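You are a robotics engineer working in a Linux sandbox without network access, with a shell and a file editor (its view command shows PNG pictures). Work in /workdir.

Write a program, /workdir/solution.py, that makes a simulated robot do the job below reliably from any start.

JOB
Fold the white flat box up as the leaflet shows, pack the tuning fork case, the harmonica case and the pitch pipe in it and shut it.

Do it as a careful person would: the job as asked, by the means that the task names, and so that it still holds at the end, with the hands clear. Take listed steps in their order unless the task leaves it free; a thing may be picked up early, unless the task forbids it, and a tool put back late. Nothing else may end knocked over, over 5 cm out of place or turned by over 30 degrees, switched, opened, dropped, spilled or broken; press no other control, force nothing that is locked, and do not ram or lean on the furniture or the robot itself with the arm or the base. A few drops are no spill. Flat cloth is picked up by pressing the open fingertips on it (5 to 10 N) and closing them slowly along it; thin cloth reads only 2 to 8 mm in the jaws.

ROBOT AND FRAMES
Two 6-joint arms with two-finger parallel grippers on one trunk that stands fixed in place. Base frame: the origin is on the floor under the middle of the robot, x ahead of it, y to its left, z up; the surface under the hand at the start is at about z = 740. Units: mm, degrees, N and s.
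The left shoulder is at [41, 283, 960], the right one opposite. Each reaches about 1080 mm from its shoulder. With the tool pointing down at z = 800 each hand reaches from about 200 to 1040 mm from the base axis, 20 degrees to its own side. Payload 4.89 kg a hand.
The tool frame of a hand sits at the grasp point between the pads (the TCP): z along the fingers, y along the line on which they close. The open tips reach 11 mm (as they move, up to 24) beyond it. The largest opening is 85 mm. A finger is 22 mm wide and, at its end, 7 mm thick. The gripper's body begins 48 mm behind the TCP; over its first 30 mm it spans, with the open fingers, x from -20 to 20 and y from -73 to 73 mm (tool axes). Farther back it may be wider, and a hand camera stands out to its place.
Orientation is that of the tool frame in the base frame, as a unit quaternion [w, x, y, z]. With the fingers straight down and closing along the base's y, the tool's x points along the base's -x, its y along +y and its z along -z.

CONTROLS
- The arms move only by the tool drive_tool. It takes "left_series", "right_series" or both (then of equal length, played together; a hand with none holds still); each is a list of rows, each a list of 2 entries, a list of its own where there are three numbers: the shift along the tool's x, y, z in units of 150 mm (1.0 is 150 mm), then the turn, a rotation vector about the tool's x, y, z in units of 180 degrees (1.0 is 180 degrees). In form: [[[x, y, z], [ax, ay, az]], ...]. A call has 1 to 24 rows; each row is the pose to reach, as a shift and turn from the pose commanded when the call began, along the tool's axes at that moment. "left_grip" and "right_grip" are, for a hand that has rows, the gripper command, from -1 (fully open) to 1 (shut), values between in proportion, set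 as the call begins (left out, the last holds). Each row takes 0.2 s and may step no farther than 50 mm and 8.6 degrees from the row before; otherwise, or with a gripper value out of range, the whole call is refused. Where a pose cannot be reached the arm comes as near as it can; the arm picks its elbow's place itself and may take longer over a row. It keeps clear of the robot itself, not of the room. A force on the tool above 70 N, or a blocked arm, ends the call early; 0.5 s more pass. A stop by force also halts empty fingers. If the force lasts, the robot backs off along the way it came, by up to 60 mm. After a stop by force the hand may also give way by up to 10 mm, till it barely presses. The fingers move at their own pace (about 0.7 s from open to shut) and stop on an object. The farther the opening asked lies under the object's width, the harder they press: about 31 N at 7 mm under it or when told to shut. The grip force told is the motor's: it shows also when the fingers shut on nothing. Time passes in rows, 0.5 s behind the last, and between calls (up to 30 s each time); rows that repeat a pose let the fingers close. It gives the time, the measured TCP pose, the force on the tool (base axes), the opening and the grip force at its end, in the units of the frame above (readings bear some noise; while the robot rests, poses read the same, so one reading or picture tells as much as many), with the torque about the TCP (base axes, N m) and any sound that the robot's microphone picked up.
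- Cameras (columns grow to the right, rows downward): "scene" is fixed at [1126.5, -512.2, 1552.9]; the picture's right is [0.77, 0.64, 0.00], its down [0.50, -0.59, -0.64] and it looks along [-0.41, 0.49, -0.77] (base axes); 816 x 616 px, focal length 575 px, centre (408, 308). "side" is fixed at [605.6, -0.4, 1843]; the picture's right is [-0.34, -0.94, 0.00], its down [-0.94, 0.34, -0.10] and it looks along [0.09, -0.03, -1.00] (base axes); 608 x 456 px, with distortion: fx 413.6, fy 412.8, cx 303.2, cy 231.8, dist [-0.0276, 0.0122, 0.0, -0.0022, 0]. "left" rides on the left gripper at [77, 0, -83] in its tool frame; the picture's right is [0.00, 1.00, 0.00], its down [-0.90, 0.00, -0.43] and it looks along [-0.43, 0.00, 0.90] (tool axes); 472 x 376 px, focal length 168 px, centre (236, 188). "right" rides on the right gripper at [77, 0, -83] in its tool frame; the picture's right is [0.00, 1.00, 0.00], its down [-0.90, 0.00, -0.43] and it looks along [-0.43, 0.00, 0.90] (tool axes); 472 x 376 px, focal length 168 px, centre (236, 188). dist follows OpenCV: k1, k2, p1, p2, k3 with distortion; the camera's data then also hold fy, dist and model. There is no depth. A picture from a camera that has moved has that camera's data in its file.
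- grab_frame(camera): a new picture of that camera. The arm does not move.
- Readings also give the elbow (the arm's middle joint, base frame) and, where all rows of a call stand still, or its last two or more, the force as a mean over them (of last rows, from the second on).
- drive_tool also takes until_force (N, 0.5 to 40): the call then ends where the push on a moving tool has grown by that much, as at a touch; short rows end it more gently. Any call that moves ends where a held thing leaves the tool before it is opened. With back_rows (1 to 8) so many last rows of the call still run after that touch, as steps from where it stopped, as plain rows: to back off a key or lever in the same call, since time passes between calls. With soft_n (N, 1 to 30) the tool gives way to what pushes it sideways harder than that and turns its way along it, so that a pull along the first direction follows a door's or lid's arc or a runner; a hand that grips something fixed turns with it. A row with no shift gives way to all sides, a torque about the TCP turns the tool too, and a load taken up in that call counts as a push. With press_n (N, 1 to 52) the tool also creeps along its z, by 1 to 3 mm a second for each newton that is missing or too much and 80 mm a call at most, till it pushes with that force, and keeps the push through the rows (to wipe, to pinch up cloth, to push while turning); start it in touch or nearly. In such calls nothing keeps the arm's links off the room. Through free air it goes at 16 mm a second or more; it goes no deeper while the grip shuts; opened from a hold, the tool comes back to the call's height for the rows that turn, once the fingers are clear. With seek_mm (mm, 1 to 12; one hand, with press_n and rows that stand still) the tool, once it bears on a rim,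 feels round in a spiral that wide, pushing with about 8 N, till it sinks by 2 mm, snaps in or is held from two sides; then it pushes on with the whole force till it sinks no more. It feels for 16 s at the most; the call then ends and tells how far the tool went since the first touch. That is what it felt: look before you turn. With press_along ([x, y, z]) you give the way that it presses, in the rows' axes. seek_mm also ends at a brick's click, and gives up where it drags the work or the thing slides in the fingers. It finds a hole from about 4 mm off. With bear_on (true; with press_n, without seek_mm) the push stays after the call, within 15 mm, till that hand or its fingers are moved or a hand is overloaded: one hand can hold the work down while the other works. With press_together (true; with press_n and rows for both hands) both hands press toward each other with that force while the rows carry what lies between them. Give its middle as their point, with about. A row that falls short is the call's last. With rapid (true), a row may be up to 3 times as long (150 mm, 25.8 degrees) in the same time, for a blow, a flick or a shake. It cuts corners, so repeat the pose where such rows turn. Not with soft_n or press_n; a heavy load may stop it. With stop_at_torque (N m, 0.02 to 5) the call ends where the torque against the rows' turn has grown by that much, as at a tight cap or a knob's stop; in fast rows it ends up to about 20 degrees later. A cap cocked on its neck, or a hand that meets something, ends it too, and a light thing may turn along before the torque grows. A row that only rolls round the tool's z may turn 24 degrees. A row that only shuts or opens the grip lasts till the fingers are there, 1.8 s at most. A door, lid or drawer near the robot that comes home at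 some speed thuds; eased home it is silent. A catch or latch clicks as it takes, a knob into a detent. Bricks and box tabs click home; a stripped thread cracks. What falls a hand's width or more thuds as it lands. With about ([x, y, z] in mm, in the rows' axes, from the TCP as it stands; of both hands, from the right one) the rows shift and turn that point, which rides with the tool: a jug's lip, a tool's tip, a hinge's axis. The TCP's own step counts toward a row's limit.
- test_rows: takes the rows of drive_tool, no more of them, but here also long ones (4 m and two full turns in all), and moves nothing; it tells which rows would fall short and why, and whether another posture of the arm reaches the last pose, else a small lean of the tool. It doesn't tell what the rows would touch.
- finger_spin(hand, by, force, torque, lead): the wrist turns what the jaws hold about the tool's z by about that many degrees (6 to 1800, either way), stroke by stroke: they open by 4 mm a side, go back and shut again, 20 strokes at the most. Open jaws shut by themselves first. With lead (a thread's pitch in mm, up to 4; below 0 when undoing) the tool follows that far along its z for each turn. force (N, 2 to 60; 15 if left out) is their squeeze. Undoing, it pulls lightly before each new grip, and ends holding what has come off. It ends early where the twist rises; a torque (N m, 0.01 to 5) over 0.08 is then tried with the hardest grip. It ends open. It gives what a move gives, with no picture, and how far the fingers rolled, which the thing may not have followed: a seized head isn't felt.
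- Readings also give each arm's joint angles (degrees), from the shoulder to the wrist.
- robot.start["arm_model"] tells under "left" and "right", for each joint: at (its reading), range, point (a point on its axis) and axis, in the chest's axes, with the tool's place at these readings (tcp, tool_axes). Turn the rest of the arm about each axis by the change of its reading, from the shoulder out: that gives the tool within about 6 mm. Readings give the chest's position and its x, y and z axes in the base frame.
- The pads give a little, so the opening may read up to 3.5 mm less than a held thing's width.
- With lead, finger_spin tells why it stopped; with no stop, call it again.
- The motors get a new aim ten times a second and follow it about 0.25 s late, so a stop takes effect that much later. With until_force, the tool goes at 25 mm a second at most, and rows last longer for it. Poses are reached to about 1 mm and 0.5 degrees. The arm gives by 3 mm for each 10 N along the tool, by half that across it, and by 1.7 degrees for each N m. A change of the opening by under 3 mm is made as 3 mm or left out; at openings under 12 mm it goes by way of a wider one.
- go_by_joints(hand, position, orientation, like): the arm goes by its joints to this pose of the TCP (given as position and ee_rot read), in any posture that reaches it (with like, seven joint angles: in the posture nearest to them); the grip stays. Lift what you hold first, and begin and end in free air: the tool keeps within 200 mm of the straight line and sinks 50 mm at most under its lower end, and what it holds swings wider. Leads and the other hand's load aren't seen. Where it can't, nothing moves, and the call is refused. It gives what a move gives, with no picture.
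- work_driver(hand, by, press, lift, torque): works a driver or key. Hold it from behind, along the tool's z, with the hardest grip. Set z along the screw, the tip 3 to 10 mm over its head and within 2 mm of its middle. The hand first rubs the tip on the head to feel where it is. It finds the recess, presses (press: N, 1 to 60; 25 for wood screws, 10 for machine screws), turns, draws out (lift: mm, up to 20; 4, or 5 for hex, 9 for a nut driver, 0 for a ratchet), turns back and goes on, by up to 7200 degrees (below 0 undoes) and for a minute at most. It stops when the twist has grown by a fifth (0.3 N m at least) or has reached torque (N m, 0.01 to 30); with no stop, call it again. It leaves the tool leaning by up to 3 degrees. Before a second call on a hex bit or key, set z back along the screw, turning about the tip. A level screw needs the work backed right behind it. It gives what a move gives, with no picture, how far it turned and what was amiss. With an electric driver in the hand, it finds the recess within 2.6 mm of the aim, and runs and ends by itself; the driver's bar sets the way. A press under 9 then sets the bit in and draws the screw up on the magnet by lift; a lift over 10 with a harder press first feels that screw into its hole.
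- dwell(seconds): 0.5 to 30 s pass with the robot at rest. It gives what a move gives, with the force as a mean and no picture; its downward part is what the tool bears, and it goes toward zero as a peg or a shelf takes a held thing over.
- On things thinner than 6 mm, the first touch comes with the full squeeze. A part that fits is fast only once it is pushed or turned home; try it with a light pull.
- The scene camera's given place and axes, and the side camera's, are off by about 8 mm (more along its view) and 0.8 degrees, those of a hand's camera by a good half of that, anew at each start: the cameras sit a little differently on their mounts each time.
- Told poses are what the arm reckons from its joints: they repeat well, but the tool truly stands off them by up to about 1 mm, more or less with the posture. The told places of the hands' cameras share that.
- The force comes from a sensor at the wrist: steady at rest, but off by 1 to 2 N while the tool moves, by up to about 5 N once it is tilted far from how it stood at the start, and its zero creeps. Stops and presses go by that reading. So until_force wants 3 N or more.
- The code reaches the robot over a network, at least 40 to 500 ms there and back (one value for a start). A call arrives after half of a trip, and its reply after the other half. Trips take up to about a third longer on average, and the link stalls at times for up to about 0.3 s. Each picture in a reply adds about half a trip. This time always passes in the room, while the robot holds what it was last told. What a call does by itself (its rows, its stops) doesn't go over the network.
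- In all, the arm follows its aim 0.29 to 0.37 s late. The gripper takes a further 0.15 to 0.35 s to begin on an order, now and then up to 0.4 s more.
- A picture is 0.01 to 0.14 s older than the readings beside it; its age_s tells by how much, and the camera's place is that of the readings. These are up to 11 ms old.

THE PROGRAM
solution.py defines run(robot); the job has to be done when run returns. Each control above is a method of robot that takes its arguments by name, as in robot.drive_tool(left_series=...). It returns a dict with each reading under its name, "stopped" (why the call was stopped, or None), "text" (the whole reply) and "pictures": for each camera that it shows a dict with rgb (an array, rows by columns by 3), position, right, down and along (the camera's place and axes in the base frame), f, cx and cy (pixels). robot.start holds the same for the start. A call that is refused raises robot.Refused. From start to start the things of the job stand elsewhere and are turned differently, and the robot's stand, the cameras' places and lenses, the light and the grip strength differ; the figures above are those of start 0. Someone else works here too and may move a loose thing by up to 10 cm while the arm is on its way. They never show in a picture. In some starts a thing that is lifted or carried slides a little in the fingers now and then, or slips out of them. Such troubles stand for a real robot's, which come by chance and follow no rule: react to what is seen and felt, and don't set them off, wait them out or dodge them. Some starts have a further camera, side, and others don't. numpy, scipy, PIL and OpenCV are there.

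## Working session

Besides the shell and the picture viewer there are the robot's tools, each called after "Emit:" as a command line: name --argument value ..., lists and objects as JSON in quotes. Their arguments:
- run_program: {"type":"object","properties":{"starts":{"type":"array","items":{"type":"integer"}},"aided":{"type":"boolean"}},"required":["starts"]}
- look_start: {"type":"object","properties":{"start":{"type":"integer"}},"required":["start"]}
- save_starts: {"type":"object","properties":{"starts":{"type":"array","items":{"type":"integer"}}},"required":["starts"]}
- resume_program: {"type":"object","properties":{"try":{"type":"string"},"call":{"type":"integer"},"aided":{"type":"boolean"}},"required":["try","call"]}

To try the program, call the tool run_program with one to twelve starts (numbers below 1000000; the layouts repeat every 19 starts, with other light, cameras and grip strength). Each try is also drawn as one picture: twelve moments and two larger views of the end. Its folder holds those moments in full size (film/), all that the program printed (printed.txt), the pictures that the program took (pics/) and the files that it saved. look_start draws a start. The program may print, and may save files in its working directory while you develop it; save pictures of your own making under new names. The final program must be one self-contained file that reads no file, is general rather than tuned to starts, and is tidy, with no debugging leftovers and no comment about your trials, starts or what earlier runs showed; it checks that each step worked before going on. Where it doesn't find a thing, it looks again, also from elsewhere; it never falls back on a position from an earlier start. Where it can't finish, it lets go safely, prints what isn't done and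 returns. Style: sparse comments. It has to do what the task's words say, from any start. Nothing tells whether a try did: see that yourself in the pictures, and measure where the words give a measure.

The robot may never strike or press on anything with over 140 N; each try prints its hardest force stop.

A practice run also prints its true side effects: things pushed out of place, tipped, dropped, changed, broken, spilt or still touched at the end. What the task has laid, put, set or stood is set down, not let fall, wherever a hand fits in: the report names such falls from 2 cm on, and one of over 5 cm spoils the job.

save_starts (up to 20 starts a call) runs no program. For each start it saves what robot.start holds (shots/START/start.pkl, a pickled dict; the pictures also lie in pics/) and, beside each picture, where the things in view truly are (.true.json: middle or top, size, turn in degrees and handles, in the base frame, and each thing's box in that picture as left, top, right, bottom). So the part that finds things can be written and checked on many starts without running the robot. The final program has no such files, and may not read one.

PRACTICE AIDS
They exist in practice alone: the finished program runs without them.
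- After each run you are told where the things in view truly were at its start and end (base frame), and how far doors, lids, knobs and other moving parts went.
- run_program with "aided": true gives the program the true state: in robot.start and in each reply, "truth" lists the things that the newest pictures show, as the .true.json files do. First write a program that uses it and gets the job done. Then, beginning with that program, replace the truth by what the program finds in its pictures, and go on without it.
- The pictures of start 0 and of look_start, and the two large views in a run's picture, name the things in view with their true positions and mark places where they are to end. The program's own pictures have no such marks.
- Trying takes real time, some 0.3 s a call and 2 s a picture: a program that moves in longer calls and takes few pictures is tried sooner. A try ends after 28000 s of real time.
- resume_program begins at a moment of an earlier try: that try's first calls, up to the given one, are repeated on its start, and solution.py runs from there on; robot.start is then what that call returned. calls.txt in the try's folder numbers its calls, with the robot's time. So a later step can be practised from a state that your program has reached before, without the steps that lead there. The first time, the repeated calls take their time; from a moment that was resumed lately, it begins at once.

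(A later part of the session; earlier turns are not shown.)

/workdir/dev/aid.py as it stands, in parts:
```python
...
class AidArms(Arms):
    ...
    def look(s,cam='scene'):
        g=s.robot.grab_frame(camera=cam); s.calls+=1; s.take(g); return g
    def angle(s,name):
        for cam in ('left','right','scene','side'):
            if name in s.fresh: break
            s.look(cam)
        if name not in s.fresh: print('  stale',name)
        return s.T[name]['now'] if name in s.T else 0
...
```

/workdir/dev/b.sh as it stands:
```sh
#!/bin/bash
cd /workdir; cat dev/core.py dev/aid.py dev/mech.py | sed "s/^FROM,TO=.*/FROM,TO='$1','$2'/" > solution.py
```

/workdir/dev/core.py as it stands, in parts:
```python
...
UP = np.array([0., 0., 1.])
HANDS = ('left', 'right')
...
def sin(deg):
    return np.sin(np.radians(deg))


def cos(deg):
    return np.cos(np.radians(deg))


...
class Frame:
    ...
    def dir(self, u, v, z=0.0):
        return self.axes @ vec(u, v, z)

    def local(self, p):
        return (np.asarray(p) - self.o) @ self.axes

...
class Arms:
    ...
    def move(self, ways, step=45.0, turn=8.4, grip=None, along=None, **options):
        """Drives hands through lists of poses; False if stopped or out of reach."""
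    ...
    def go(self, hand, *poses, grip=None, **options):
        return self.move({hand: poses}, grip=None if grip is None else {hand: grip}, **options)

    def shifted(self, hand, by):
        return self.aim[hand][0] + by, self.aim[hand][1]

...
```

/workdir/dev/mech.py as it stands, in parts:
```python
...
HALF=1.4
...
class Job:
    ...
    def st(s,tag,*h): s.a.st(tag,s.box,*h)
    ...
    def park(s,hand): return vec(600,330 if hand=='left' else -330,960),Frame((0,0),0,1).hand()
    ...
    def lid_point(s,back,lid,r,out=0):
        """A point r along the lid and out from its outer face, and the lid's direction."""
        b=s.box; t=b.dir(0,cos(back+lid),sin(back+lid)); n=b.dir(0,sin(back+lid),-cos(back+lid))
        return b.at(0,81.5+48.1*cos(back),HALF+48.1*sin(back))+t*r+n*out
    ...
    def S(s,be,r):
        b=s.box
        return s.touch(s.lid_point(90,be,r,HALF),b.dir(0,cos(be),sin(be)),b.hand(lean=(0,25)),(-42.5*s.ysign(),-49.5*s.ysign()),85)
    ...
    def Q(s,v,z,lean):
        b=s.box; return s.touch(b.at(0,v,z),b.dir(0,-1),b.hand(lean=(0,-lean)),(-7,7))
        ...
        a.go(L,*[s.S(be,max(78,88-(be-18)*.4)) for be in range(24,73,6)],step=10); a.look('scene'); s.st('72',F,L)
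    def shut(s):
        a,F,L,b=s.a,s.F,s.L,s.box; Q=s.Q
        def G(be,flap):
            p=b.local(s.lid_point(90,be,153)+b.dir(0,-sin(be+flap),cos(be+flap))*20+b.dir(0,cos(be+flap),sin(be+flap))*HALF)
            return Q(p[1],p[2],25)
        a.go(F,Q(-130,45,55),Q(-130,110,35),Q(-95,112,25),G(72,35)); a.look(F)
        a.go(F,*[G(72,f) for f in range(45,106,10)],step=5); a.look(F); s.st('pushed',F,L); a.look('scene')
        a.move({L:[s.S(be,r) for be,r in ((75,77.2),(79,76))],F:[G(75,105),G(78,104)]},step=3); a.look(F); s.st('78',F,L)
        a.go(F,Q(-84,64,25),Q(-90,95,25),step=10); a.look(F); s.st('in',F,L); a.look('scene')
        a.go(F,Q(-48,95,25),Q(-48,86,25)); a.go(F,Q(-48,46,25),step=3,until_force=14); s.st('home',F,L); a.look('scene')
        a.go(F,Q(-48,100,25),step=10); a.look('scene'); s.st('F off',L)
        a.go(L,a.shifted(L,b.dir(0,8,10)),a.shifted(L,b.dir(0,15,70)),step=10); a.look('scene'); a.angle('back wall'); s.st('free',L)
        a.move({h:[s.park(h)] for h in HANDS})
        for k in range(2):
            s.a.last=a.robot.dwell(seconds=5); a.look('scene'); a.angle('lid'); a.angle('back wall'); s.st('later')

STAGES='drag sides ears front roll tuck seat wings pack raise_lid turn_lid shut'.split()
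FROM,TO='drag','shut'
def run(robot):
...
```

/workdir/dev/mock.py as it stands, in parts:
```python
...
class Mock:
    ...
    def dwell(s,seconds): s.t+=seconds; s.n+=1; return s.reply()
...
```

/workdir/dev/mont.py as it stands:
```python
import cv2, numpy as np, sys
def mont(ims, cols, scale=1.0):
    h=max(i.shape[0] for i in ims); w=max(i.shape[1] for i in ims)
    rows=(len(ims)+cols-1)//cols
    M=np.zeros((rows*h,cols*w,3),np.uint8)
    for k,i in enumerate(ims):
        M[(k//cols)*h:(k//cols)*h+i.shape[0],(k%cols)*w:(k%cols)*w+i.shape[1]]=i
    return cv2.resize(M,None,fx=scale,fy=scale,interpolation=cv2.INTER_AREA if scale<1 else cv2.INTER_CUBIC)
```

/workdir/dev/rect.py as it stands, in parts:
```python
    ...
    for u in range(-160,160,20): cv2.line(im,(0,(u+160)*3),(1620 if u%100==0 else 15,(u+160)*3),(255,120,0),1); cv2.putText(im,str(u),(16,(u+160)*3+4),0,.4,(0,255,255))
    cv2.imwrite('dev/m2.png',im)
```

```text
truly, parts that move: white flat box lid flap turns from 90 (shut) to 0 (open) degrees: 0 at the start, 0 to 111.9 on the way, 26.3 at the end; white flat box left lid wing turns from 90 (shut) to 0 (open) degrees: 0 at the start, -1.9 to 5.3 on the way, -1.9 at the end; white flat box lid turns from 90 (shut) to 0 (open) degrees: 0 at the start, -0.9 to 90.6 on the way, 49.6 at the end; white flat box left front ear turns from 90 (shut) to 0 (open) degrees: -0 at the start, -78 to 143.4 on the way, 89.6 at the end; white flat box right lid wing turns from 90 (shut) to 0 (open) degrees: 0 at the start, 0 to 172 on the way, 90.1 at the end; white flat box inner wall turns from 90 (shut) to 0 (open) degrees: 0 at the start, 0 to 107.2 on the way, 92.3 at the end; white flat box back wall turns from 90 (shut) to 0 (open) degrees: -0 at the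 start, -0.1 to 90.6 on the way, 48.4 at the end; white flat box left back ear turns from 90 (shut) to 0 (open) degrees: 0 at the start, -78 to 172 on the way, 92.4 at the end
 #158 t335 l[ -0.3 306.7  39.2] F[-0.5 -0.2 -0.8] | lbe~92 llw=5 lf=57 rbe~93 rlw=91 d[0. 0.] 0.0
w9.5 2.8  #159 t336 r[  1.  -79.1  42.6] F[-0.6  0.3  0.2] l[ -0.2 306.8  39.4] F[-0.6 -0.1 -0.3] | lbe~92 llw=5 lf=57 rbe~93 rlw=91 d[-0.  -0.5] 0.0
lid up    #161 t339 r[  1.  -79.3  42.5] F[-1.6 -0.4  0.6] l[ -0.7 136.7 236.5] F[ 0.4  0.6 -0.2] | lbe~92 llw=5 lid=11 lf=25 rbe~93 rlw=90 d[ 0.2 -0.3] 0.4
down      #163 t341 l[  1.  229.1 170.6] F[-0.7 -1.7 -0.1] | lbe~92 llw=5 lid=4 lf=65 rbe~93 rlw=90 d[0.2 0.7] -0.6
  stale back wall
rest      #169 t344 l[ -0.1 217.5 212.6] F[-0.1  0.1  0.4] | lbe=92 llw~5 lid=-1 lf=56 rbe=93 rlw=90 d[ 0.2 -0.3] 0.4
== turn_lid 169
54        #172 t352 l[ -0.3 210.  158.3] F[-0.5  0.4 -2.1] | lbe~92 llw=5 lid=6 lf=56 rbe=93 rlw=90 d[-0.8 -0.3] 0.4
68        #174 t355 r[  0.4 -78.8  42.6] F[ 0.5 -0.6  1. ] l[ -0.3 167.3 182.9] F[-0.9  1.  -1.5] | lbe~92 llw=5 lid=9 lf=56 rbe=93 rlw=90 d[-0.8 -0.3] 0.4
open      #176 t357 r[  0.3 -78.8  42.6] F[-0.3 -1.2 -0.8] l[  0.1 159.1 165.2] F[-0.6  1.  -0.5] | bw=76 lbe~92 llw=5 lid=9 lf=56 rbe~93 rlw=90 d[-0.8 -0.3] 0.4
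18        #178 t359 r[  0.3 -79.   42.6] F[-0.4 -1.1 -0.3] l[ -0.3 105.3 122.9] F[0.8 1.7 0.1] | bw=91 lbe=92 llw=5 lid=16 lf=56 rbe=93 rlw=90 d[-0.8 -0.3] 0.4
72        #183 t368 r[   0.3 -108.8   44.1] F[-1.4  0.3  2.7] l[-0.4 51.1 66.3] F[0.1 1.8 0.3] | bw=91 lbe=92 llw~5 lid=70 lf=56 rbe=93 rlw=90 d[-0.9 -2.3] 0.4
== shut 183
pushed    #187 t372 r[  0.6 -84.3  95.9] F[-1.3 -3.2  1.7] l[-0.3 51.3 66.4] F[-0.1  2.6 -0.1] | bw=86 lbe=92 llw~5 lid=77 lf=85 rbe=89 rlw=90 d[-0.8 -0.3] 0.4
78        #190 t374 r[  0.9 -87.3  83.9] F[-0.7 -4.8  8. ] l[ 0.8 50.6 62.3] F[-2.7  4.9  7.6] | bw=86 lbe=92 llw~5 lid=79 lf=86 rbe=89 rlw=90 d[-0.8 -0.3] 0.4
in        #192 t376 r[   0.  -107.3  113.6] F[-0.8  0.4  0.4] l[ 0.9 50.4 62.2] F[-2.4  4.7  7.7] | bw=86 lbe=92 llw~5 lid=79 lf=86 rbe=89 rlw=90 d[-0.8 -0.3] 0.4
home      #195 t381 r[  0.4 -65.8  77.7] F[-1.8 -1.4  5.6] l[ 0.7 49.3 57.1] F[-0.2  0.3 -0.8] | bw=88 lbe=92 llw~5 lid=91 lf=8 rbe=89 rlw=90 d[-0.8 -0.3] 0.4
F off     #198 t383 l[ 0.8 49.3 57.4] F[-0.9  1.   0. ] | bw=88 lbe=92 llw~5 lid=81 lf=24 rbe=89 rlw=90 d[-0.8 -0.3] 0.4
free      #200 t386 l[  0.9  64.1 126.8] F[ 0.   0.5 -1.1] | bw=86 lbe=92 llw=-2 lid=77 lf=24 rbe=89 rlw=90 d[-0.8 -0.3] 0.4
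later     #202 t394 | bw=48 lbe=92 llw=-2 lid=50 lf=26 rbe=89 rlw=90 d[-0.8 -0.3] 0.4
later     #203 t400 | bw=48 lbe=92 llw=-2 lid=50 lf=26 rbe=89 rlw=90 d[-0.8 -0.3] 0.4

start 12: the program ran to its end; ended at 404 s after 211 calls; force stops 0; side effects: none; picture: runs/029_start12/film.png
truly, at the start (base frame, mm): white flat box middle [651.0, 56.0, 741.0], turned 158.0 degrees; tuning fork case middle [744.0, 345.0, 750.0], turned -178.0 degrees; white flat box inside top [651.0, 54.0, 743.0], turned 158.0 degrees; harmonica case middle [672.0, -348.0, 752.0], turned -60.0 degrees; pitch pipe middle [783.0, -339.0, 749.0], turned -75.0 degrees; white flat box lid flap middle [536.0, -224.0, 741.0], turned to 0.0 degrees (shut 90.0, open 0.0); white flat box lid middle [573.0, -135.0, 741.0], turned to -0.0 degrees (shut 90.0, open 0.0); white flat box left lid wing middle [674.0, -180.0, 741.0], turned to 0.0 degrees (shut 90.0, open 0.0); white flat box right lid wing middle [469.0, -96.0, 741.0], turned to 0.0 degrees (shut 90.0, open 0.0); white flat box back wall middle [611.0, -42.0, 741.0], turned to -0.0 degrees (shut 90.0, open 0.0); white flat box right front ear middle [581.0, 201.0, 741.0], turned to -0.0 degrees (shut 90.0, open 0.0); white flat box left back ear middle [723.0, -87.0, 741.0], turned to 0.0 degrees (shut 90.0, open 0.0); white flat box right side middle [540.0, 102.0, 741.0], turned to 0.0 degrees (shut 90.0, open 0.0); white flat box front wall middle [691.0, 154.0, 741.0], turned to -0.0 degrees (shut 90.0, open 0.0); white flat box wall top middle [702.0, 179.0, 741.0], turned to -0.0 degrees (shut 90.0, open 0.0); white flat box inner wall middle [712.0, 204.0, 741.0], turned to -0.0 degrees (shut 90.0,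 open 0.0)
truly, at the end (base frame, mm): white flat box middle [621.0, 51.0, 741.0], turned 179.0 degrees; tuning fork case middle [604.0, -1.0, 753.0], turned 178.0 degrees; white flat box inside top [621.0, 50.0, 743.0], turned 179.0 degrees; harmonica case middle [591.0, 75.0, 755.0], turned -1.0 degrees; pitch pipe middle [675.0, 47.0, 752.0], turned -50.0 degrees; white flat box wall top middle [622.0, 130.0, 789.0], turned to 94.5 degrees (shut 90.0, open 0.0); white flat box front wall middle [622.0, 133.0, 766.0], turned to 89.4 degrees (shut 90.0, open 0.0); white flat box inner wall middle [622.0, 126.0, 765.0], turned to 84.6 degrees (shut 90.0, open 0.0); white flat box lid middle [618.0, -56.0, 854.0], turned to 45.1 degrees (shut 90.0, open 0.0); white flat box lid flap middle [619.0, -33.0, 940.0], turned to 56.9 degrees (shut 90.0, open 0.0); white flat box right lid wing middle [526.0, -35.0, 856.0], turned to 89.5 degrees (shut 90.0, open 0.0); white flat box left lid wing middle [710.0, -40.0, 856.0], turned to 89.9 degrees (shut 90.0, open 0.0); white flat box right side middle [524.0, 54.0, 766.0], turned to 89.9 degrees (shut 90.0, open 0.0); white flat box back wall middle [618.0, -46.0, 760.0], turned to 49.1 degrees (shut 90.0, open 0.0); white flat box left side middle [717.0, 49.0, 766.0], turned to 89.7 degrees (shut 90.0, open 0.0); white flat box right back ear middle [549.0, -26.0, 766.0], turned to 89.3 degrees (shut 90.0, open 0.0)
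truly, parts that move: white flat box lid flap turns from 90 (shut) to 0 (open) degrees: 0 at the start, 0 to 112.8 on the way, 56.9 at the end; white flat box lid turns from 90 (shut) to 0 (open) degrees: -0 at the start, -0.8 to 79.4 on the way, 45.1 at the end; white flat box left lid wing turns from 90 (shut) to 0 (open) degrees: 0 at the start, 0 to 172 on the way, 89.9 at the end; white flat box right lid wing turns from 90 (shut) to 0 (open) degrees: 0 at the start, -0.1 to 172 on the way, 89.5 at the end; white flat box back wall turns from 90 (shut) to 0 (open) degrees: -0 at the start, -0.1 to 90.6 on the way, 49.1 at the end; white flat box right front ear turns from 90 (shut) to 0 (open) degrees: -0 at the start, -78.7 to 144.9 on the way, 89.6 at the end; white flat box left back ear turns from 90 (shut) to 0 (open) degrees: 0 at the start, -73 to 172 on the way, 89.3 at the end; white flat box right side turns from 90 (shut) to 0 (open) degrees: 0 at the start, 0 to 161.3 on the way, 89.9 at the end

round     #164 t342 r[ -0.4 306.4  39.6] F[-0.1  0.6  0.9] | lbe~92 llw=91 lf=57 rbe~92 rlw=90 d[-0.  0.] 0.0
w9.5 2.8  #165 t344 l[ -0.5 -77.7  42. ] F[ 0.3 -0.3  1.5] r[ -0.4 306.4  39.1] F[-0.7  1.2  1.4] | lbe~92 llw=90 lf=58 rbe~92 rlw=90 d[-0.   0.7] 0.0
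lid up    #167 t347 l[ -0.3 -77.9  42. ] F[-0.1  0.2  1.8] r[  0.8 137.4 238.2] F[-0.4  0.6 -0.6] | lbe~92 llw=90 lid=11 lf=25 rbe~92 rlw=90 d[0.7 0.4] 0.1
down      #169 t349 r[  1.1 229.7 169. ] F[ 0.4  0.4 -0.2] | lbe~92 llw=90 lid=4 lf=64 rbe~92 rlw=90 d[0.7 0.4] 0.1
  stale back wall
rest      #175 t352 r[  1.  218.7 214. ] F[ 1.1 -0.8 -1.2] | lbe=92 llw=90 lid=-1 lf=57 rbe=92 rlw~90 d[-0.3  0.4] 0.1
== turn_lid 175
54        #178 t360 r[ -0.  209.5 159.2] F[ 0.   1.  -0.2] | lbe~92 llw=90 lid=6 lf=57 rbe=92 rlw=90 d[-0.3  0.4] 0.1
68        #180 t363 l[ -0.4 -77.7  42. ] F[ 0.3 -0.7  0.5] r[  0.5 167.9 182.9] F[0.5 1.5 0.2] | lbe~92 llw=90 lid=9 lf=57 rbe=92 rlw=90 d[-0.3  0.4] 0.1
open      #182 t365 l[ -0.5 -77.8  41.9] F[-0.2 -1.3  0.8] r[  0.4 159.8 164.9] F[0.  1.5 1.2] | bw=75 lbe~92 llw=90 lid=9 lf=57 rbe~92 rlw=90 d[-0.3  0.4] 0.1
18        #184 t367 l[ -0.5 -77.9  41.9] F[-0.9 -1.4  0.8] r[ -0.5 105.3 122.9] F[0.5 2.1 1.2] | bw=91 lbe=92 llw=90 lid=17 lf=57 rbe=92 rlw=90 d[-0.3  0.4] 0.1
72        #189 t375 l[   0.  -108.9   44.3] F[1.  0.5 0. ] r[ 0.  50.4 67.8] F[0.6 2.2 2.2] | bw=91 lbe=92 llw=90 lid=70 lf=57 rbe=92 rlw=90 d[-0.4 -2.6] 0.1
== shut 189
pushed    #193 t380 l[  0.4 -84.1  95.7] F[-0.  -2.4  0.8] r[ 0.3 51.  66.7] F[-0.2  2.8  0.1] | bw=86 lbe=89 llw=90 lid=77 lf=85 rbe=89 rlw=90 d[-0.3  0.4] 0.1
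78        #196 t382 l[  0.6 -87.2  83.9] F[ 0.8 -5.4  7.5] r[ 0.2 50.6 62.8] F[-2.2  5.1  9.4] | bw=86 lbe=89 llw=90 lid=79 lf=85 rbe=89 rlw=90 d[-0.3  0.4] 0.1
in        #198 t384 l[   0.6 -106.9  114.2] F[-0.2  1.2 -0.1] r[ 0.3 50.4 62.7] F[-1.7  4.4  9.4] | bw=86 lbe=89 llw=90 lid=79 lf=85 rbe=89 rlw=90 d[-0.3  0.4] 0.1
home      #201 t387 l[  0.9 -65.3 110.2] F[0.8 0.7 1. ] r[ 1.2 50.2 61.7] F[0.  0.6 0.5] | bw=87 lbe=89 llw=90 lid=79 lf=57 rbe=89 rlw=90 d[0.7 0.4] 0.1
F off     #204 t388 r[ 1.1 50.6 62.1] F[-0.4  0.2  1.4] | bw=87 lbe=89 llw=90 lid=79 lf=57 rbe=89 rlw=90 d[0.7 0.4] 0.1
free      #206 t390 r[  0.9  66.2 131.8] F[-0.1  0.9 -1. ] | bw=86 lbe=89 llw=90 lid=77 lf=57 rbe=89 rlw=90 d[0.7 0.4] 0.1
later     #208 t398 | bw=49 lbe~89 llw=90 lid=45 lf=57 rbe=89 rlw=90 d[0.7 0.4] 0.1
later     #209 t404 | bw=49 lbe~89 llw=90 lid=45 lf=57 rbe=89 rlw=90 d[0.7 0.4] 0.1

start 9: the program ran to its end; ended at 201 s after 96 calls; force stops 0; side effects: music carton is still touched; music carton front is still touched; music carton inner is still touched; picture: runs/029_start9/film.png
truly, at the start (base frame, mm): white flat box middle [789.0, 48.0, 741.0], turned 13.0 degrees; tuning fork case middle [644.0, 455.0, 750.0], turned -6.0 degrees; white flat box inside top [789.0, 50.0, 743.0], turned 13.0 degrees; harmonica case middle [750.0, -268.0, 752.0], turned -18.0 degrees; pitch pipe middle [562.0, -186.0, 749.0], turned 150.0 degrees; white flat box lid flap middle [720.0, 342.0, 741.0], turned to 0.0 degrees (shut 90.0, open 0.0); white flat box lid middle [742.0, 249.0, 741.0], turned to 0.0 degrees (shut 90.0, open 0.0); white flat box left lid wing middle [634.0, 226.0, 741.0], turned to 0.0 degrees (shut 90.0, open 0.0); white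 flat box right lid wing middle [849.0, 277.0, 741.0], turned to 0.0 degrees (shut 90.0, open 0.0); white flat box back wall middle [765.0, 151.0, 741.0], turned to -0.0 degrees (shut 90.0, open 0.0); white flat box left back ear middle [648.0, 123.0, 741.0], turned to 0.0 degrees (shut 90.0, open 0.0); white flat box right back ear middle [883.0, 178.0, 741.0], turned to 0.0 degrees (shut 90.0, open 0.0); white flat box left front ear middle [697.0, -84.0, 741.0], turned to -0.0 degrees (shut 90.0, open 0.0); white flat box left side middle [672.0, 20.0, 741.0], turned to 0.0 degrees (shut 90.0, open 0.0); white flat box right side middle [907.0, 76.0, 741.0], turned to 0.0 degrees (shut 90.0, open 0.0)
truly, at the end (base frame, mm): white flat box middle [694.0, 52.0, 741.0], turned 2.0 degrees; tuning fork case middle [644.0, 455.0, 750.0], turned -6.0 degrees; white flat box inside top [694.0, 54.0, 743.0], turned 2.0 degrees; harmonica case middle [750.0, -268.0, 752.0], turned -18.0 degrees; pitch pipe middle [562.0, -186.0, 749.0], turned 150.0 degrees; white flat box front wall middle [698.0, -48.0, 756.0], turned to 37.6 degrees (shut 90.0, open 0.0); white flat box back wall middle [690.0, 158.0, 742.0], turned to 0.0 degrees (shut 90.0, open 0.0); white flat box inner wall middle [699.0, -52.0, 793.0], turned to 70.0 degrees (shut 90.0, open 0.0); white flat box wall top middle [699.0, -68.0, 774.0], turned to 29.6 degrees (shut 90.0, open 0.0); white flat box left front ear middle [625.0, -36.0, 770.0], turned to 74.8 degrees (shut 90.0, open 0.0); white flat box right back ear middle [764.0, 133.0, 769.0], turned to 91.0 degrees (shut 90.0, open 0.0); white flat box left back ear middle [617.0, 126.0, 769.0], turned to 92.7 degrees (shut 90.0, open 0.0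); white flat box right front ear middle [770.0, -30.0, 770.0], turned to 75.5 degrees (shut 90.0, open 0.0); white flat box left side middle [594.0, 48.0, 765.0], turned to 81.0 degrees (shut 90.0, open 0.0); white flat box right side middle [794.0, 57.0, 765.0], turned to 80.7 degrees (shut 90.0, open 0.0); white flat box lid middle [685.0, 259.0, 742.0], turned to -0.1 degrees (shut 90.0, open 0.0)
truly, parts that move: white flat box lid flap turns from 90 (shut) to 0 (open) degrees: 0 at the start, 0 to 0.1 on the way, 0.1 at the end; white flat box lid turns from 90 (shut) to 0 (open) degrees: 0 at the start, -0.1 to 0 on the way, -0.1 at the end; white flat box left lid wing turns from 90 (shut) to 0 (open) degrees: 0 at the start, 0 to 0.1 on the way, 0.1 at the end; white flat box right lid wing turns from 90 (shut) to 0 (open) degrees: 0 at the start, 0 to 0.1 on the way, 0.1 at the end; white flat box back wall turns from 90 (shut) to 0 (open) degrees: -0 at the start, -0 to 0.5 on the way, 0 at the end; white flat box left back ear turns from 90 (shut) to 0 (open) degrees: 0 at the start, -74.7 to 172 on the way, 92.7 at the end; white flat box right back ear turns from 90 (shut) to 0 (open) degrees: 0 at the start, -55 to 172 on the way, 91 at the end; white flat box left front ear turns from 90 (shut) to 0 (open) degrees: -0 at the start, -74.7 to 144.3 on the way, 74.8 at the end
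s=80 wt=10 d[1.9 3.5] 0.1
lifted    #65 t141 r[  -0.6 -165.6   78.3] F[ 0.7 -2.5 -1.1] | fw=23 iw=10 lfe=75 ls=78 rfe=75 rs=80 wt=22 d[2.1 3.3] 0.1
top       #66 t143 r[ -0.4 -79.4 108.1] F[ 0.9 -1.9  1.3] | fw=86 iw=8 lfe=88 ls=75 rfe=88 rs=75 wt=20 d[2.2 2.7] -0.1
rest      #67 t145 r[   0.4 -167.7   69.8] F[ 0.5  0.1 -0.1] | fw=41 iw=3 lfe=75 ls=75 rfe=76 rs=75 wt=11 d[2.2 2.7] -0.1
w3.0      #70 t151 r[  -0.4 -133.9   54.8] F[-0.1  1.2  0.3] | fw=40 iw=2 lfe=75 ls=75 rfe=76 rs=75 wt=10 d[2.8 2.4] 0.0
bend w3.0 #71 t154 r[  -0.  -102.8   53.8] F[-3.3 -4.9  7.4] | fw=37 iw=57 lfe=75 ls=75 rfe=76 rs=75 wt=39 d[2.7 1.7] 0.0
rest      #74 t158 r[  -0.  -122.5  128.8] F[ 0.4 -0.  -0.6] | fw=40 iw=26 lfe=75 ls=75 rfe=76 rs=75 wt=17 d[3.  1.7] 0.1
== roll 74
over      #76 t167 r[  2.2 -43.4  80.1] F[-0.2 -9.3 16.9] | fw=94 iw=55 lfe=108 ls=79 rfe=109 rs=79 wt=30 d[3.  1.7] 0.1
over      #78 t172 r[  0.9 -41.9  77. ] F[-0.2 -3.6  9. ] | fw=92 iw=59 lfe=105 ls=82 rfe=106 rs=82 wt=36 d[3.2 1.6] -0.1
down      #79 t173 r[  1.6 -40.3  76.1] F[-2.6 -7.5 21.3] | fw=92 iw=59 lfe=105 ls=82 rfe=106 rs=82 wt=36 d[3.2 1.6] -0.1
over      #81 t178 r[  0.6 -42.2  75.3] F[ 0.1 -2.4  7.1] | fw=91 iw=62 lfe=95 ls=82 rfe=96 rs=82 wt=38 d[3.2 1.6] -0.1
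down      #82 t179 r[  1.7 -38.6  70.6] F[ 0.7 -1.1  9.9] | fw=91 iw=76 lfe=94 ls=82 rfe=94 rs=82 wt=33 d[3.2 1.6] -0.1
in        #83 t180 r[  1.7 -38.2  63.9] F[ 0.4  0.9 17.6] | fw=91 iw=90 lfe=93 ls=83 rfe=93 rs=83 wt=31 d[3.2 1.6] -0.1
== tuck 83
tuck      #86 t187 r[ -0.7 -59.8  28.2] F[-0.1 16.7 -0.1] | fw=91 iw=125 lfe=90 ls=87 rfe=90 rs=87 wt=53 d[2.3 0.1] -0.2
tuck      #87 t188 r[ -0.3 -61.1  27.7] F[ 1.1 20.7  0. ] | fw=91 iw=122 lfe=90 ls=88 rfe=90 rs=88 wt=57 d[ 2.4 -0.6] -0.4
tuck      #88 t189 r[ -0.8 -61.9  27.7] F[ 1.8 25.7 -0.1] | fw=91 iw=122 lfe=90 ls=88 rfe=90 rs=88 wt=58 d[ 2.3 -0.9] -0.2
tuck      #89 t190 r[ -1.6 -63.6  27.6] F[ 1.7 31.5 -0.4] | fw=91 iw=121 lfe=90 ls=88 rfe=90 rs=88 wt=58 d[ 1.8 -3.3] -0.7
== seat 90
seat      #92 t195 r[ -0.4 -73.5  43. ] F[0.2 0.2 0.6] | fw=40 iw=69 lfe=77 ls=81 rfe=76 rs=81 wt=29 d[ 2.2 -2.6] -1.0
seat      #93 t197 r[ -0.3 -72.4  26. ] F[-3.5  0.7 22.1] | fw=38 iw=70 lfe=75 ls=81 rfe=76 rs=81 wt=30 d[ 2.6 -2.6] -0.8
seat      #94 t199 r[ -0.3 -72.4  25.9] F[-7.4 -0.5 34.9] | fw=38 iw=70 lfe=75 ls=81 rfe=76 rs=81 wt=30 d[ 2.6 -2.6] -0.8
seat      #95 t201 r[ -0.2 -72.3  25.9] F[-11.1  -2.3  47. ] | fw=38 iw=70 lfe=75 ls=81 rfe=76 rs=81 wt=30 d[ 2.6 -2.6] -0.8
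FAIL seat
```

```bash
cd /workdir; cat dev/v.py; ls runs/029_start2/pics | tail -40; grep -n "" runs/029_start2/printed.txt | sed -n 1,90p | cut -c1-200
```

```text
import sys,glob,os,json; sys.path.insert(0,'/workdir/dev')
from mont import *
# usage: v.py run cam x0 y0 x1 y1 scale cols [from to]
run=sorted(glob.glob('/workdir/runs/*'))[-1] if sys.argv[1]=='-' else glob.glob('/workdir/runs/%03d_*'%int(sys.argv[1]))[0]
cam=sys.argv[2]; x0,y0,x1,y1=map(int,sys.argv[3:7]); sc=float(sys.argv[7]); cols=int(sys.argv[8])
fs=sorted(glob.glob(run+'/pics/*_%s.png'%cam))
if len(sys.argv)>9: fs=fs[int(sys.argv[9]):(int(sys.argv[10]) if len(sys.argv)>10 else None)]
ims=[]
for f in fs:
    i=cv2.imread(f)[y0:y1,x0:x1]; i=cv2.resize(i,None,fx=sc,fy=sc,interpolation=cv2.INTER_CUBIC if sc>=1 else cv2.INTER_AREA)
    cv2.putText(i,os.path.basename(f)[:-4],(3,14),0,0.5,(0,255,255),1); ims.append(i)
cv2.imwrite('/workdir/dev/m1.png',mont(ims,cols))
print(run,len(fs))
203_left.json
203_left.png
204_right.json
204_right.png
205_scene.json
205_scene.png
206_side.json
206_side.png
209_scene.json
209_scene.png
211_scene.json
211_scene.png
213_scene.json
213_scene.png
215_scene.json
215_scene.png
220_scene.json
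220_scene.png
222_left.json
222_left.png
224_left.json
224_left.png
225_scene.json
225_scene.png
227_left.json
227_left.png
229_left.json
229_left.png
230_scene.json
230_scene.png
233_scene.json
233_scene.png
235_scene.json
235_scene.png
237_scene.json
237_scene.png
240_scene.json
240_scene.png
242_scene.json
242_scene.png
1:== drag 0
2:dragged   #3 t8 l[ -0.6 -45.1  27.5] F[ 6.5 -1.2 14.5] r[ 20.4 234.5  27.6] F[ 7.1  0.9 16.8] |  d[10.9 -0.6] -0.5
3:dragged   #7 t15 l[ -0.5 -44.7  27.5] F[ 5.8 -2.  12.5] r[ 19.5 234.   27.8] F[ 4.2  0.5 13.4] |  d[ 4.9 -0.4] -0.4
4:== sides 8
5:creased 4.3 #15 t32 l[-153.2  -24.5   28.5] F[-0.1  0.3  0.4] | rs=16 d[ 5.6 -0. ] -0.5
6:lifted    #17 t36 l[-136.   -24.9   53.6] F[-4.8 -0.1 -1.7] | rs=46 d[ 5.6 -0.2] -0.5
7:top       #18 t40 l[-64.5 -24.3  38.8] F[-8.8 -0.9 24.3] | rbe=-79 rfe=-79 rs=161 d[ 5.6 -0.2] -0.5
8:rest      #19 t42 l[-125.2  -26.    56.9] F[0.  0.  0.1] | rbe=-38 rfe=-38 rs=84 d[ 5.4 -0.2] -0.7
9:creased 2.9 #26 t58 l[153.8 -24.1  24. ] F[-0.8  0.3  2.2] | ls=12 rbe=-38 rfe=-38 rs=84 d[-2.8  0.1] 0.4
10:lifted    #28 t62 l[139.8 -24.4  49.1] F[ 4.3 -1.1 -1.9] | ls=44 rbe=-38 rfe=-38 rs=84 d[-2.6 -0.4] 0.6
11:top       #29 t66 l[ 67.8 -24.8  39.4] F[-0.1 -1.3 22.3] | lbe=-75 lfe=-75 ls=160 rbe=-38 rfe=-38 rs=84 d[-2.6 -0.8] 0.6
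12:rest      #30 t68 l[124.2 -25.2  55.1] F[-0.3  0.4 -0.3] | lbe=-37 lfe=-37 ls=83 rbe=-38 rfe=-38 rs=84 d[-2.4 -0.8] 0.7
13:== ears 30
14:ear       #35 t81 l[-80.  -43.7  42.9] F[-0.4  0.3  0.4] | lbe=-37 lfe=-37 ls=83 rbe=-38 rfe=144 rs=89 d[-0.   0.8] 0.0
15:ear       #39 t91 l[ 80.8 -43.4  42. ] F[1.1 0.1 0.9] | lbe=-37 lfe=146 ls=90 rbe=-38 rfe=76 rs=82 d[ 0.2 -0. ] 0.2
16:w9.6      #45 t107 r[-94.1  42.9  42.4] F[2.  0.4 0.3] | lbe=-37 lfe=77 ls=82 rbe=172 rfe=76 rs=89 d[-0.1  1.1] -0.1
17:w9.3      #50 t119 r[94.3 44.5 43. ] F[-4.2  1.2  2.4] | lbe=172 lfe=77 ls=89 rbe=93 rfe=76 rs=80 d[0.6 1.1] 0.3
18:== front 52
19:creased 1.8 #59 t141 l[  -0.4 -193.9   25.5] F[-0.2 -0.2  0.5] | iw=2 lfe=77 ls=80 rfe=76 rs=80 wt=10 d[2.  2.8] -0.0
20:lifted    #61 t146 l[  -0.3 -168.9   78.1] F[ 0.3 -2.7 -1. ] | fw=22 iw=9 lfe=77 ls=80 rfe=76 rs=80 wt=22 d[2. 2.] -0.0
21:top       #62 t149 l[ -0.1 -80.6 108.6] F[-0.2 -1.6  2.3] | fw=80 iw=10 lfe=87 ls=78 rfe=87 rs=77 wt=32 d[2. 2.] -0.0
22:rest      #63 t151 l[   0.2 -169.8   69.5] F[-0.4 -0.2  0.7] | fw=38 iw=3 lfe=77 ls=78 rfe=76 rs=77 wt=16 d[2.  1.7] -0.0
23:w2.9      #66 t158 l[   0.6 -133.9   54.3] F[-0.5 -1.2  1.4] | fw=40 iw=-1 lfe=77 ls=78 rfe=76 rs=77 wt=13 d[2.  1.3] -0.0
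24:bend w3.2 #67 t161 l[  -0.  -101.3   51.7] F[-2.5 -0.4  3.9] | fw=36 iw=13 lfe=77 ls=78 rfe=76 rs=77 wt=83 d[2.1 1. ] 0.2
25:rest      #70 t166 l[   0.1 -122.6  129.3] F[-0.3 -0.2 -0.3] | fw=38 iw=2 lfe=77 ls=78 rfe=76 rs=77 wt=42 d[2.1 1. ] 0.2
26:== roll 70
27:over      #72 t175 l[  0.6 -41.5  75.5] F[-0.5 -3.6  7. ] | fw=91 iw=11 lfe=103 ls=88 rfe=103 rs=88 wt=79 d[2.3 0.7] 0.3
28:over      #74 t181 l[  0.4 -41.7  73.6] F[ 0.4 -2.8  5.6] | fw=91 iw=10 lfe=96 ls=89 rfe=96 rs=89 wt=84 d[2.3 0.7] 0.3
29:down      #75 t182 l[  0.5 -38.   66.6] F[-0.4 -0.8  5. ] | fw=91 iw=12 lfe=92 ls=90 rfe=94 rs=90 wt=95 d[2.3 0.7] 0.3
30:in        #76 t183 l[  1.  -37.9  57.5] F[1.  0.4 7.6] | fw=91 iw=25 lfe=92 ls=90 rfe=93 rs=90 wt=98 d[2.3 0.7] 0.3
31:== tuck 76
32:tuck      #79 t190 l[ -0.3 -60.7  29. ] F[-0.3 14.5  0.2] | fw=90 iw=108 lfe=90 ls=90 rfe=90 rs=90 wt=70 d[ 2.3 -1. ] 0.3
33:tuck      #80 t192 l[ -0.2 -62.7  28.9] F[-0.9 18.5 -0.2] | fw=90 iw=106 lfe=90 ls=90 rfe=90 rs=90 wt=74 d[ 2.3 -1.3] 0.3
34:tuck      #81 t193 l[ -0.3 -63.6  29. ] F[ 0.4 26.2 -1.3] | fw=90 iw=106 lfe=90 ls=90 rfe=90 rs=90 wt=75 d[ 2.3 -2.3] 0.3
35:tuck      #82 t194 l[ -0.4 -65.3  28.7] F[-0.1 31.  -1.3] | fw=90 iw=105 lfe=90 ls=90 rfe=90 rs=90 wt=75 d[ 1.9 -4. ] 0.6
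36:== seat 83
37:  ! #85 ['heard: click, click']
38:seat      #85 t200 l[  0.1 -72.7  74.8] F[-6.1 -0.2 16.1] | fw=90 iw=92 lfe=90 ls=90 rfe=90 rs=90 wt=87 d[ 2.4 -3.3] 0.5
39:free      #86 t201 l[ -1.4 -73.8 107.9] F[-0.   0.1 -0.3] | fw=89 iw=92 lfe=90 ls=90 rfe=90 rs=90 wt=87 d[ 2.4 -3.3] 0.5
40:== wings 86
41:creased 1.6 #93 t219 r[-145.3  225.4   27.8] F[-0.4  0.1  0.6] | lbe=93 rbe=93 rlw=19 d[1.5 3.5] 0.1
42:lifted    #95 t223 r[-129.6  225.4   47.2] F[-4.5  1.6 -2.1] | lbe=93 rbe=93 rlw=46 d[1.5 3.5] 0.1
43:top       #96 t227 r[-71.2 225.3  31.1] F[-4.4  0.2  7.5] | lbe=93 rbe=93 rlw=172 d[1.5 3.5] 0.1
44:rest      #97 t229 r[-119.2  225.3   50.7] F[-0.1 -0.   0.3] | lbe=93 rbe=93 rlw=92 d[1.5 3.5] 0.1
45:creased 2.6 #104 t246 r[140.4 224.3  24.3] F[-0.8  0.9  1.5] | lbe=93 llw=11 rbe=93 rlw=92 d[-0.8 -0.6] -0.2
46:lifted    #106 t250 r[131.  224.3  43.8] F[ 4.8  1.  -2. ] | lbe=93 llw=42 rbe=93 rlw=92 d[-0.8 -0. ] -0.2
47:top       #107 t254 r[ 70.5 225.1  31.2] F[2.4 0.2 7. ] | lbe=93 llw=172 rbe=93 rlw=92 d[-0.8 -0. ] -0.2
48:rest      #108 t256 r[118.3 224.8  49.7] F[-0.1  0.1  0.1] | lbe=93 llw=92 rbe=93 rlw=92 d[-0.8 -0. ] -0.2
49:creased 0.6 #115 t273 r[ -0.  334.6  25.8] F[-0.2  0.5  0.1] | lbe=93 llw=92 lf=15 rbe=93 rlw=92 d[ 0.6 -0.6] -0.2
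50:lifted    #117 t277 r[ -0.7 322.5  45.7] F[-0.6  4.9 -2.3] | lbe=93 llw=92 lf=44 rbe=93 rlw=92 d[ 0.6 -0.6] -0.2
51:top       #118 t280 r[  0.4 282.2  53.2] F[-1.1  4.   0.9] | lbe=93 llw=92 lf=114 rbe=93 rlw=92 d[ 0.6 -0.6] -0.2
52:rest      #119 t282 r[ -0.4 323.8  39.7] F[-0.2  0.1  0. ] | lbe=93 llw=92 lf=58 rbe=93 rlw=92 d[ 0.6 -0.6] -0.2
53:== pack 119
54:got30.1   #126 t295 l[ 141.8 -272.8   28.9] F[-0.2  0.1 -0.5] | lbe=93 llw=92 lf=58 rbe~93 rlw=92 d[0. 0.] 0.0
55:got33.9   #135 t315 r[286.5 525.6  27.3] F[-0.7  0.7  0.2] | lbe=93 llw=92 lf=58 rbe=93 rlw~92 d[ 0.1 -0. ] 0.0
56:  ! #136 ['stopped in row 15 (right hand): the held thing left the tool; the commanded pose is now the measured one']
57:got33.9   #141 t325 r[145.6 297.   28.5] F[-0.9  0.7  0.4] | lbe=93 llw=92 lf=58 rbe~93 rlw=92 d[0. 0.] -0.0
58:got54.1   #150 t345 r[ 30.1 477.9  25.2] F[-0.2  0.9  0.6] | lbe~93 llw=92 lf=58 rbe~93 rlw=92 d[0. 0.] 0.0
59:{'tuning fork case': array([-13.9,  51.6,  13. ]), 'harmonica case': array([-30.5, -25.5,  15. ]), 'pitch pipe': array([54.4,  2. , 12. ])}
60:== raise_lid 155
61:over      #158 t363 r[ -0.3 325.2  69.7] F[-0.4  0.8 -0.2] | lbe~93 llw=92 lf=58 rbe~93 rlw=91 d[0. 0.] 0.0
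62:round     #160 t365 r[  0.6 307.7  39.8] F[-0.2  0.8  0.6] | lbe~93 llw=92 lf=58 rbe~93 rlw=91 d[0. 0.] 0.0
63:w9.6 2.9  #161 t367 l[ -0.7 -77.9  42. ] F[-0.4  0.5  0. ] r[  0.6 307.8  40. ] F[-0.1  0.4  1.1] | lbe~93 llw=92 lf=57 rbe~93 rlw=91 d[-0.   0.6] -0.0
64:lid up    #163 t370 l[ -0.8 -78.2  42. ] F[-0.3 -0.3 -0.2] r[  0.1 135.9 237.6] F[0.9 3.4 2.8] | lbe~93 llw=92 lid=12 lf=26 rbe~93 rlw=91 d[-0.6 -0.3] -0.3
65:down      #165 t372 r[  0.4 228.8 169.6] F[0.2 2.  1.7] | lbe~93 llw=92 lid=4 lf=66 rbe~93 rlw=91 d[ 0.4 -0.3] -0.3
66:  stale back wall
67:rest      #171 t376 r[  0.7 218.2 213.1] F[-0.2  0.2 -0.2] | lbe=93 llw=92 lid=-1 lf=58 rbe=93 rlw=91 d[0.4 0.7] -0.3
68:== turn_lid 171
69:54        #174 t386 r[ -0.  210.8 158.7] F[ 0.6  1.4 -0.5] | lbe=92 llw=92 lid=6 lf=58 rbe=93 rlw=91 d[0.4 0.7] -0.3
70:68        #176 t390 l[ -0.7 -78.   42. ] F[-0.8 -0.4 -0.1] r[  0.2 166.9 182.7] F[ 0.3  1.3 -0.1] | lbe=92 llw=92 lid=9 lf=58 rbe=93 rlw=91 d[0.4 0.7] -0.3
71:open      #178 t392 l[ -0.7 -78.   42. ] F[-0.8 -0.7 -0.2] r[  0.6 158.9 165. ] F[-0.5  1.6  0.4] | bw=76 lbe~92 llw=92 lid=9 lf=58 rbe=93 rlw=91 d[0.4 0.7] -0.3
72:18        #180 t395 l[ -0.7 -78.1  41.9] F[-0.8 -1.1 -0.3] r[ -0.4 105.3 122.9] F[-0.4  1.6  1.4] | bw=91 lbe=92 llw=92 lid=17 lf=58 rbe=93 rlw=91 d[0.4 0.7] -0.3
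73:72        #185 t404 l[   0.  -109.2   43.7] F[ 0.8 -0.1  0.7] r[-0.9 50.6 66.7] F[-0.   2.1  1.6] | bw=91 lbe=92 llw=92 lid=70 lf=58 rbe=93 rlw=91 d[-0.6 -3.3] -0.3
74:== shut 185
75:pushed    #189 t410 l[  1.1 -83.7  96.5] F[ 0.5 -3.8  0.6] r[-0.9 51.  66.6] F[0.7 3.1 0.9] | bw=86 lbe=89 llw=92 lid=77 lf=85 rbe=89 rlw=91 d[-0.6 -0.3] -0.3
76:78        #192 t413 l[  1.2 -86.9  83.5] F[ 0.  -6.3  7.6] r[-1.  51.1 62.4] F[-2.2  6.8 12.3] | bw=86 lbe=89 llw=91 lid=79 lf=85 rbe=89 rlw=91 d[-0.6  0.7] -0.3
77:in        #194 t416 l[   0.5 -106.4  114.4] F[ 0.  -0.4  0.2] r[-0.9 50.8 62.3] F[-1.7  5.6 12.4] | bw=86 lbe=89 llw=91 lid=79 lf=85 rbe=89 rlw=91 d[-0.6  0.7] -0.3
78:home      #197 t422 l[  0.4 -64.5  76.1] F[0.8 0.2 2.1] r[-1.1 49.8 57.1] F[0.4 1.1 0.3] | bw=87 lbe=89 llw=91 lid=92 lf=-11 rbe=89 rlw=91 d[-0.6  0.7] -0.3
79:F off     #200 t424 r[-1.1 49.8 57.3] F[0.4 0.9 0.9] | bw=87 lbe=89 llw=91 lid=82 lf=-6 rbe=89 rlw=91 d[-0.6  0.7] -0.3
80:free      #202 t427 r[ -0.2  64.8 127.5] F[-0.2  0.3 -0.1] | bw=86 lbe=89 llw=91 lid=77 lf=-4 rbe=89 rlw=91 d[-0.6  0.7] -0.3
81:later     #204 t436 | bw=49 lbe=89 llw=91 lid=51 lf=-2 rbe~89 rlw=91 d[-0.6  0.7] -0.3
82:later     #205 t442 | bw=49 lbe=89 llw=91 lid=51 lf=-2 rbe~89 rlw=91 d[-0.6  0.7] -0.3
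```

```bash
cd /workdir; python3 - <<'E'
import sys; sys.path.insert(0,'dev')
from mont import *
import cv2
r='runs/029_start2/pics/'
ims=[]
for n in ['222_left','224_left','227_left','229_left']:
    i=cv2.imread(r+n+'.png'); i=cv2.resize(i,None,fx=1.3,fy=1.3,interpolation=cv2.INTER_CUBIC); cv2.putText(i,n,(3,14),0,0.5,(0,255,255),1); ims.append(i)
cv2.imwrite('dev/m1.png',mont(ims,2))
i=cv2.imread(r+'225_scene.png'); cv2.imwrite('dev/m2.png',i)
E
```

```text
(no output)
```

View /workdir/dev/m1.png

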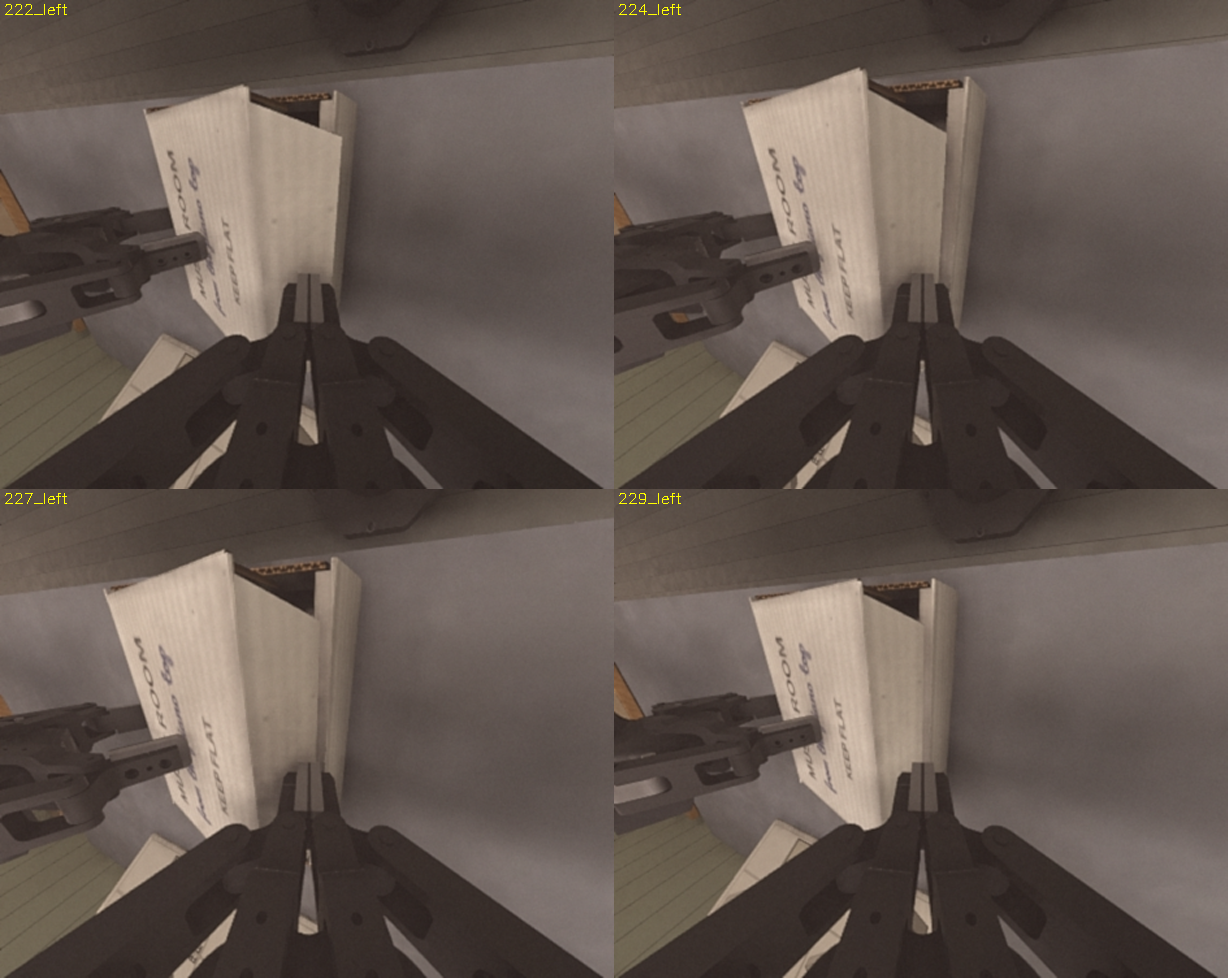

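View /workdir/dev/m2.png

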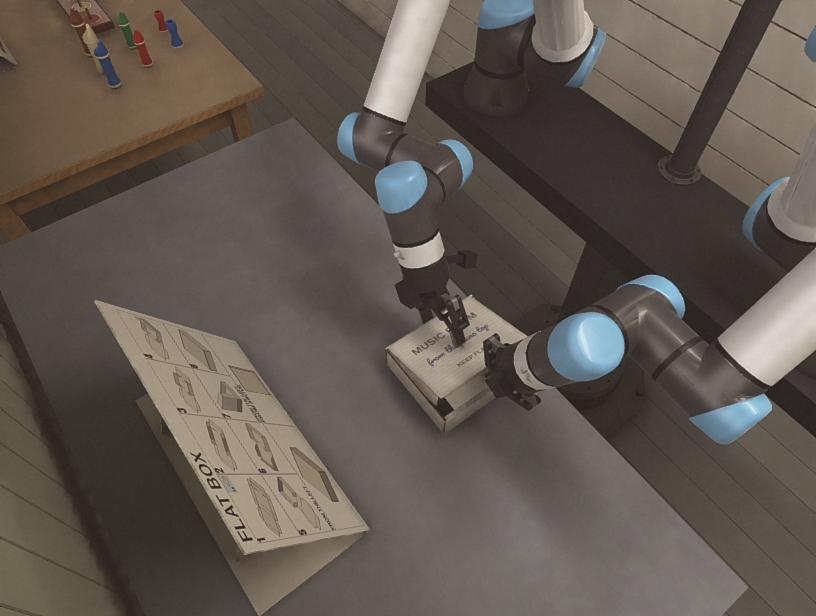

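```bash
cd /workdir; sed -n 178,192p runs/029_start2/calls.txt | cut -c1-160; python3 - <<'E'
import re
p='dev/mech.py'; t=open(p).read()
old=t[t.index("    def shut(s):"):t.index("STAGES=")]
new='''    def shut(s):
        a,F,L,b=s.a,s.F,s.L,s.box; Q=s.Q
        def G(be,flap,r=20):
            p=b.local(s.lid_point(86,be+4.5,153)+b.dir(0,-sin(be+flap),cos(be+flap))*r+b.dir(0,cos(be+flap),sin(be+flap))*HALF)
            return Q(p[1]+1.5,p[2],25)
        a.go(F,Q(-130,45,55),Q(-130,110,35),Q(-95,112,25),G(72,35))
        a.go(F,*[G(72,f) for f in range(45,106,10)],step=5); a.look(F); s.st('pushed',F,L)
        a.move({L:[s.S(be,r) for be,r in ((75,77.2),(79,76))],F:[G(75,104,19),G(79,100,15)]},step=3); a.look(F); s.st('79',F,L)
        a.go(F,Q(-84,64,25),Q(-90,95,25),step=10); a.look(F); s.st('in',F,L)
        a.go(F,Q(-48,95,25),Q(-48,86,25)); a.go(F,Q(-48,44,25),step=3,until_force=14); a.look('scene'); s.st('home',F,L)
        a.go(F,*[a.aim[F]]*6,press_n=25,along=-UP); a.look('scene'); s.st('pressed',F,L)
        a.go(F,Q(-48,100,25),step=10); a.look('scene'); s.st('F off',L)
        a.go(L,a.shifted(L,b.dir(0,8,10)),a.shifted(L,b.dir(0,15,70)),step=10); a.look('scene'); a.angle('back wall'); s.st('free',L)
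        a.move({h:[s.park(h)] for h in HANDS})
        for k in range(2):
            s.a.last=a.robot.dwell(seconds=5); a.look('scene'); a.angle('lid'); a.angle('back wall'); s.st('later')

'''
open(p,'w').write(t.replace(old,new))
E
dev/b.sh shut shut
```

```text
178 392.4 s grab_frame
179 394.9 s drive_tool
180 395.2 s grab_frame
181 396.9 s drive_tool
182 398.4 s drive_tool
183 401.3 s drive_tool
184 404.2 s drive_tool
185 404.5 s grab_frame
186 407.3 s drive_tool
187 407.6 s grab_frame
188 410.0 s drive_tool
189 410.4 s grab_frame
190 410.8 s grab_frame
191 413.1 s drive_tool
192 413.4 s grab_frame
```

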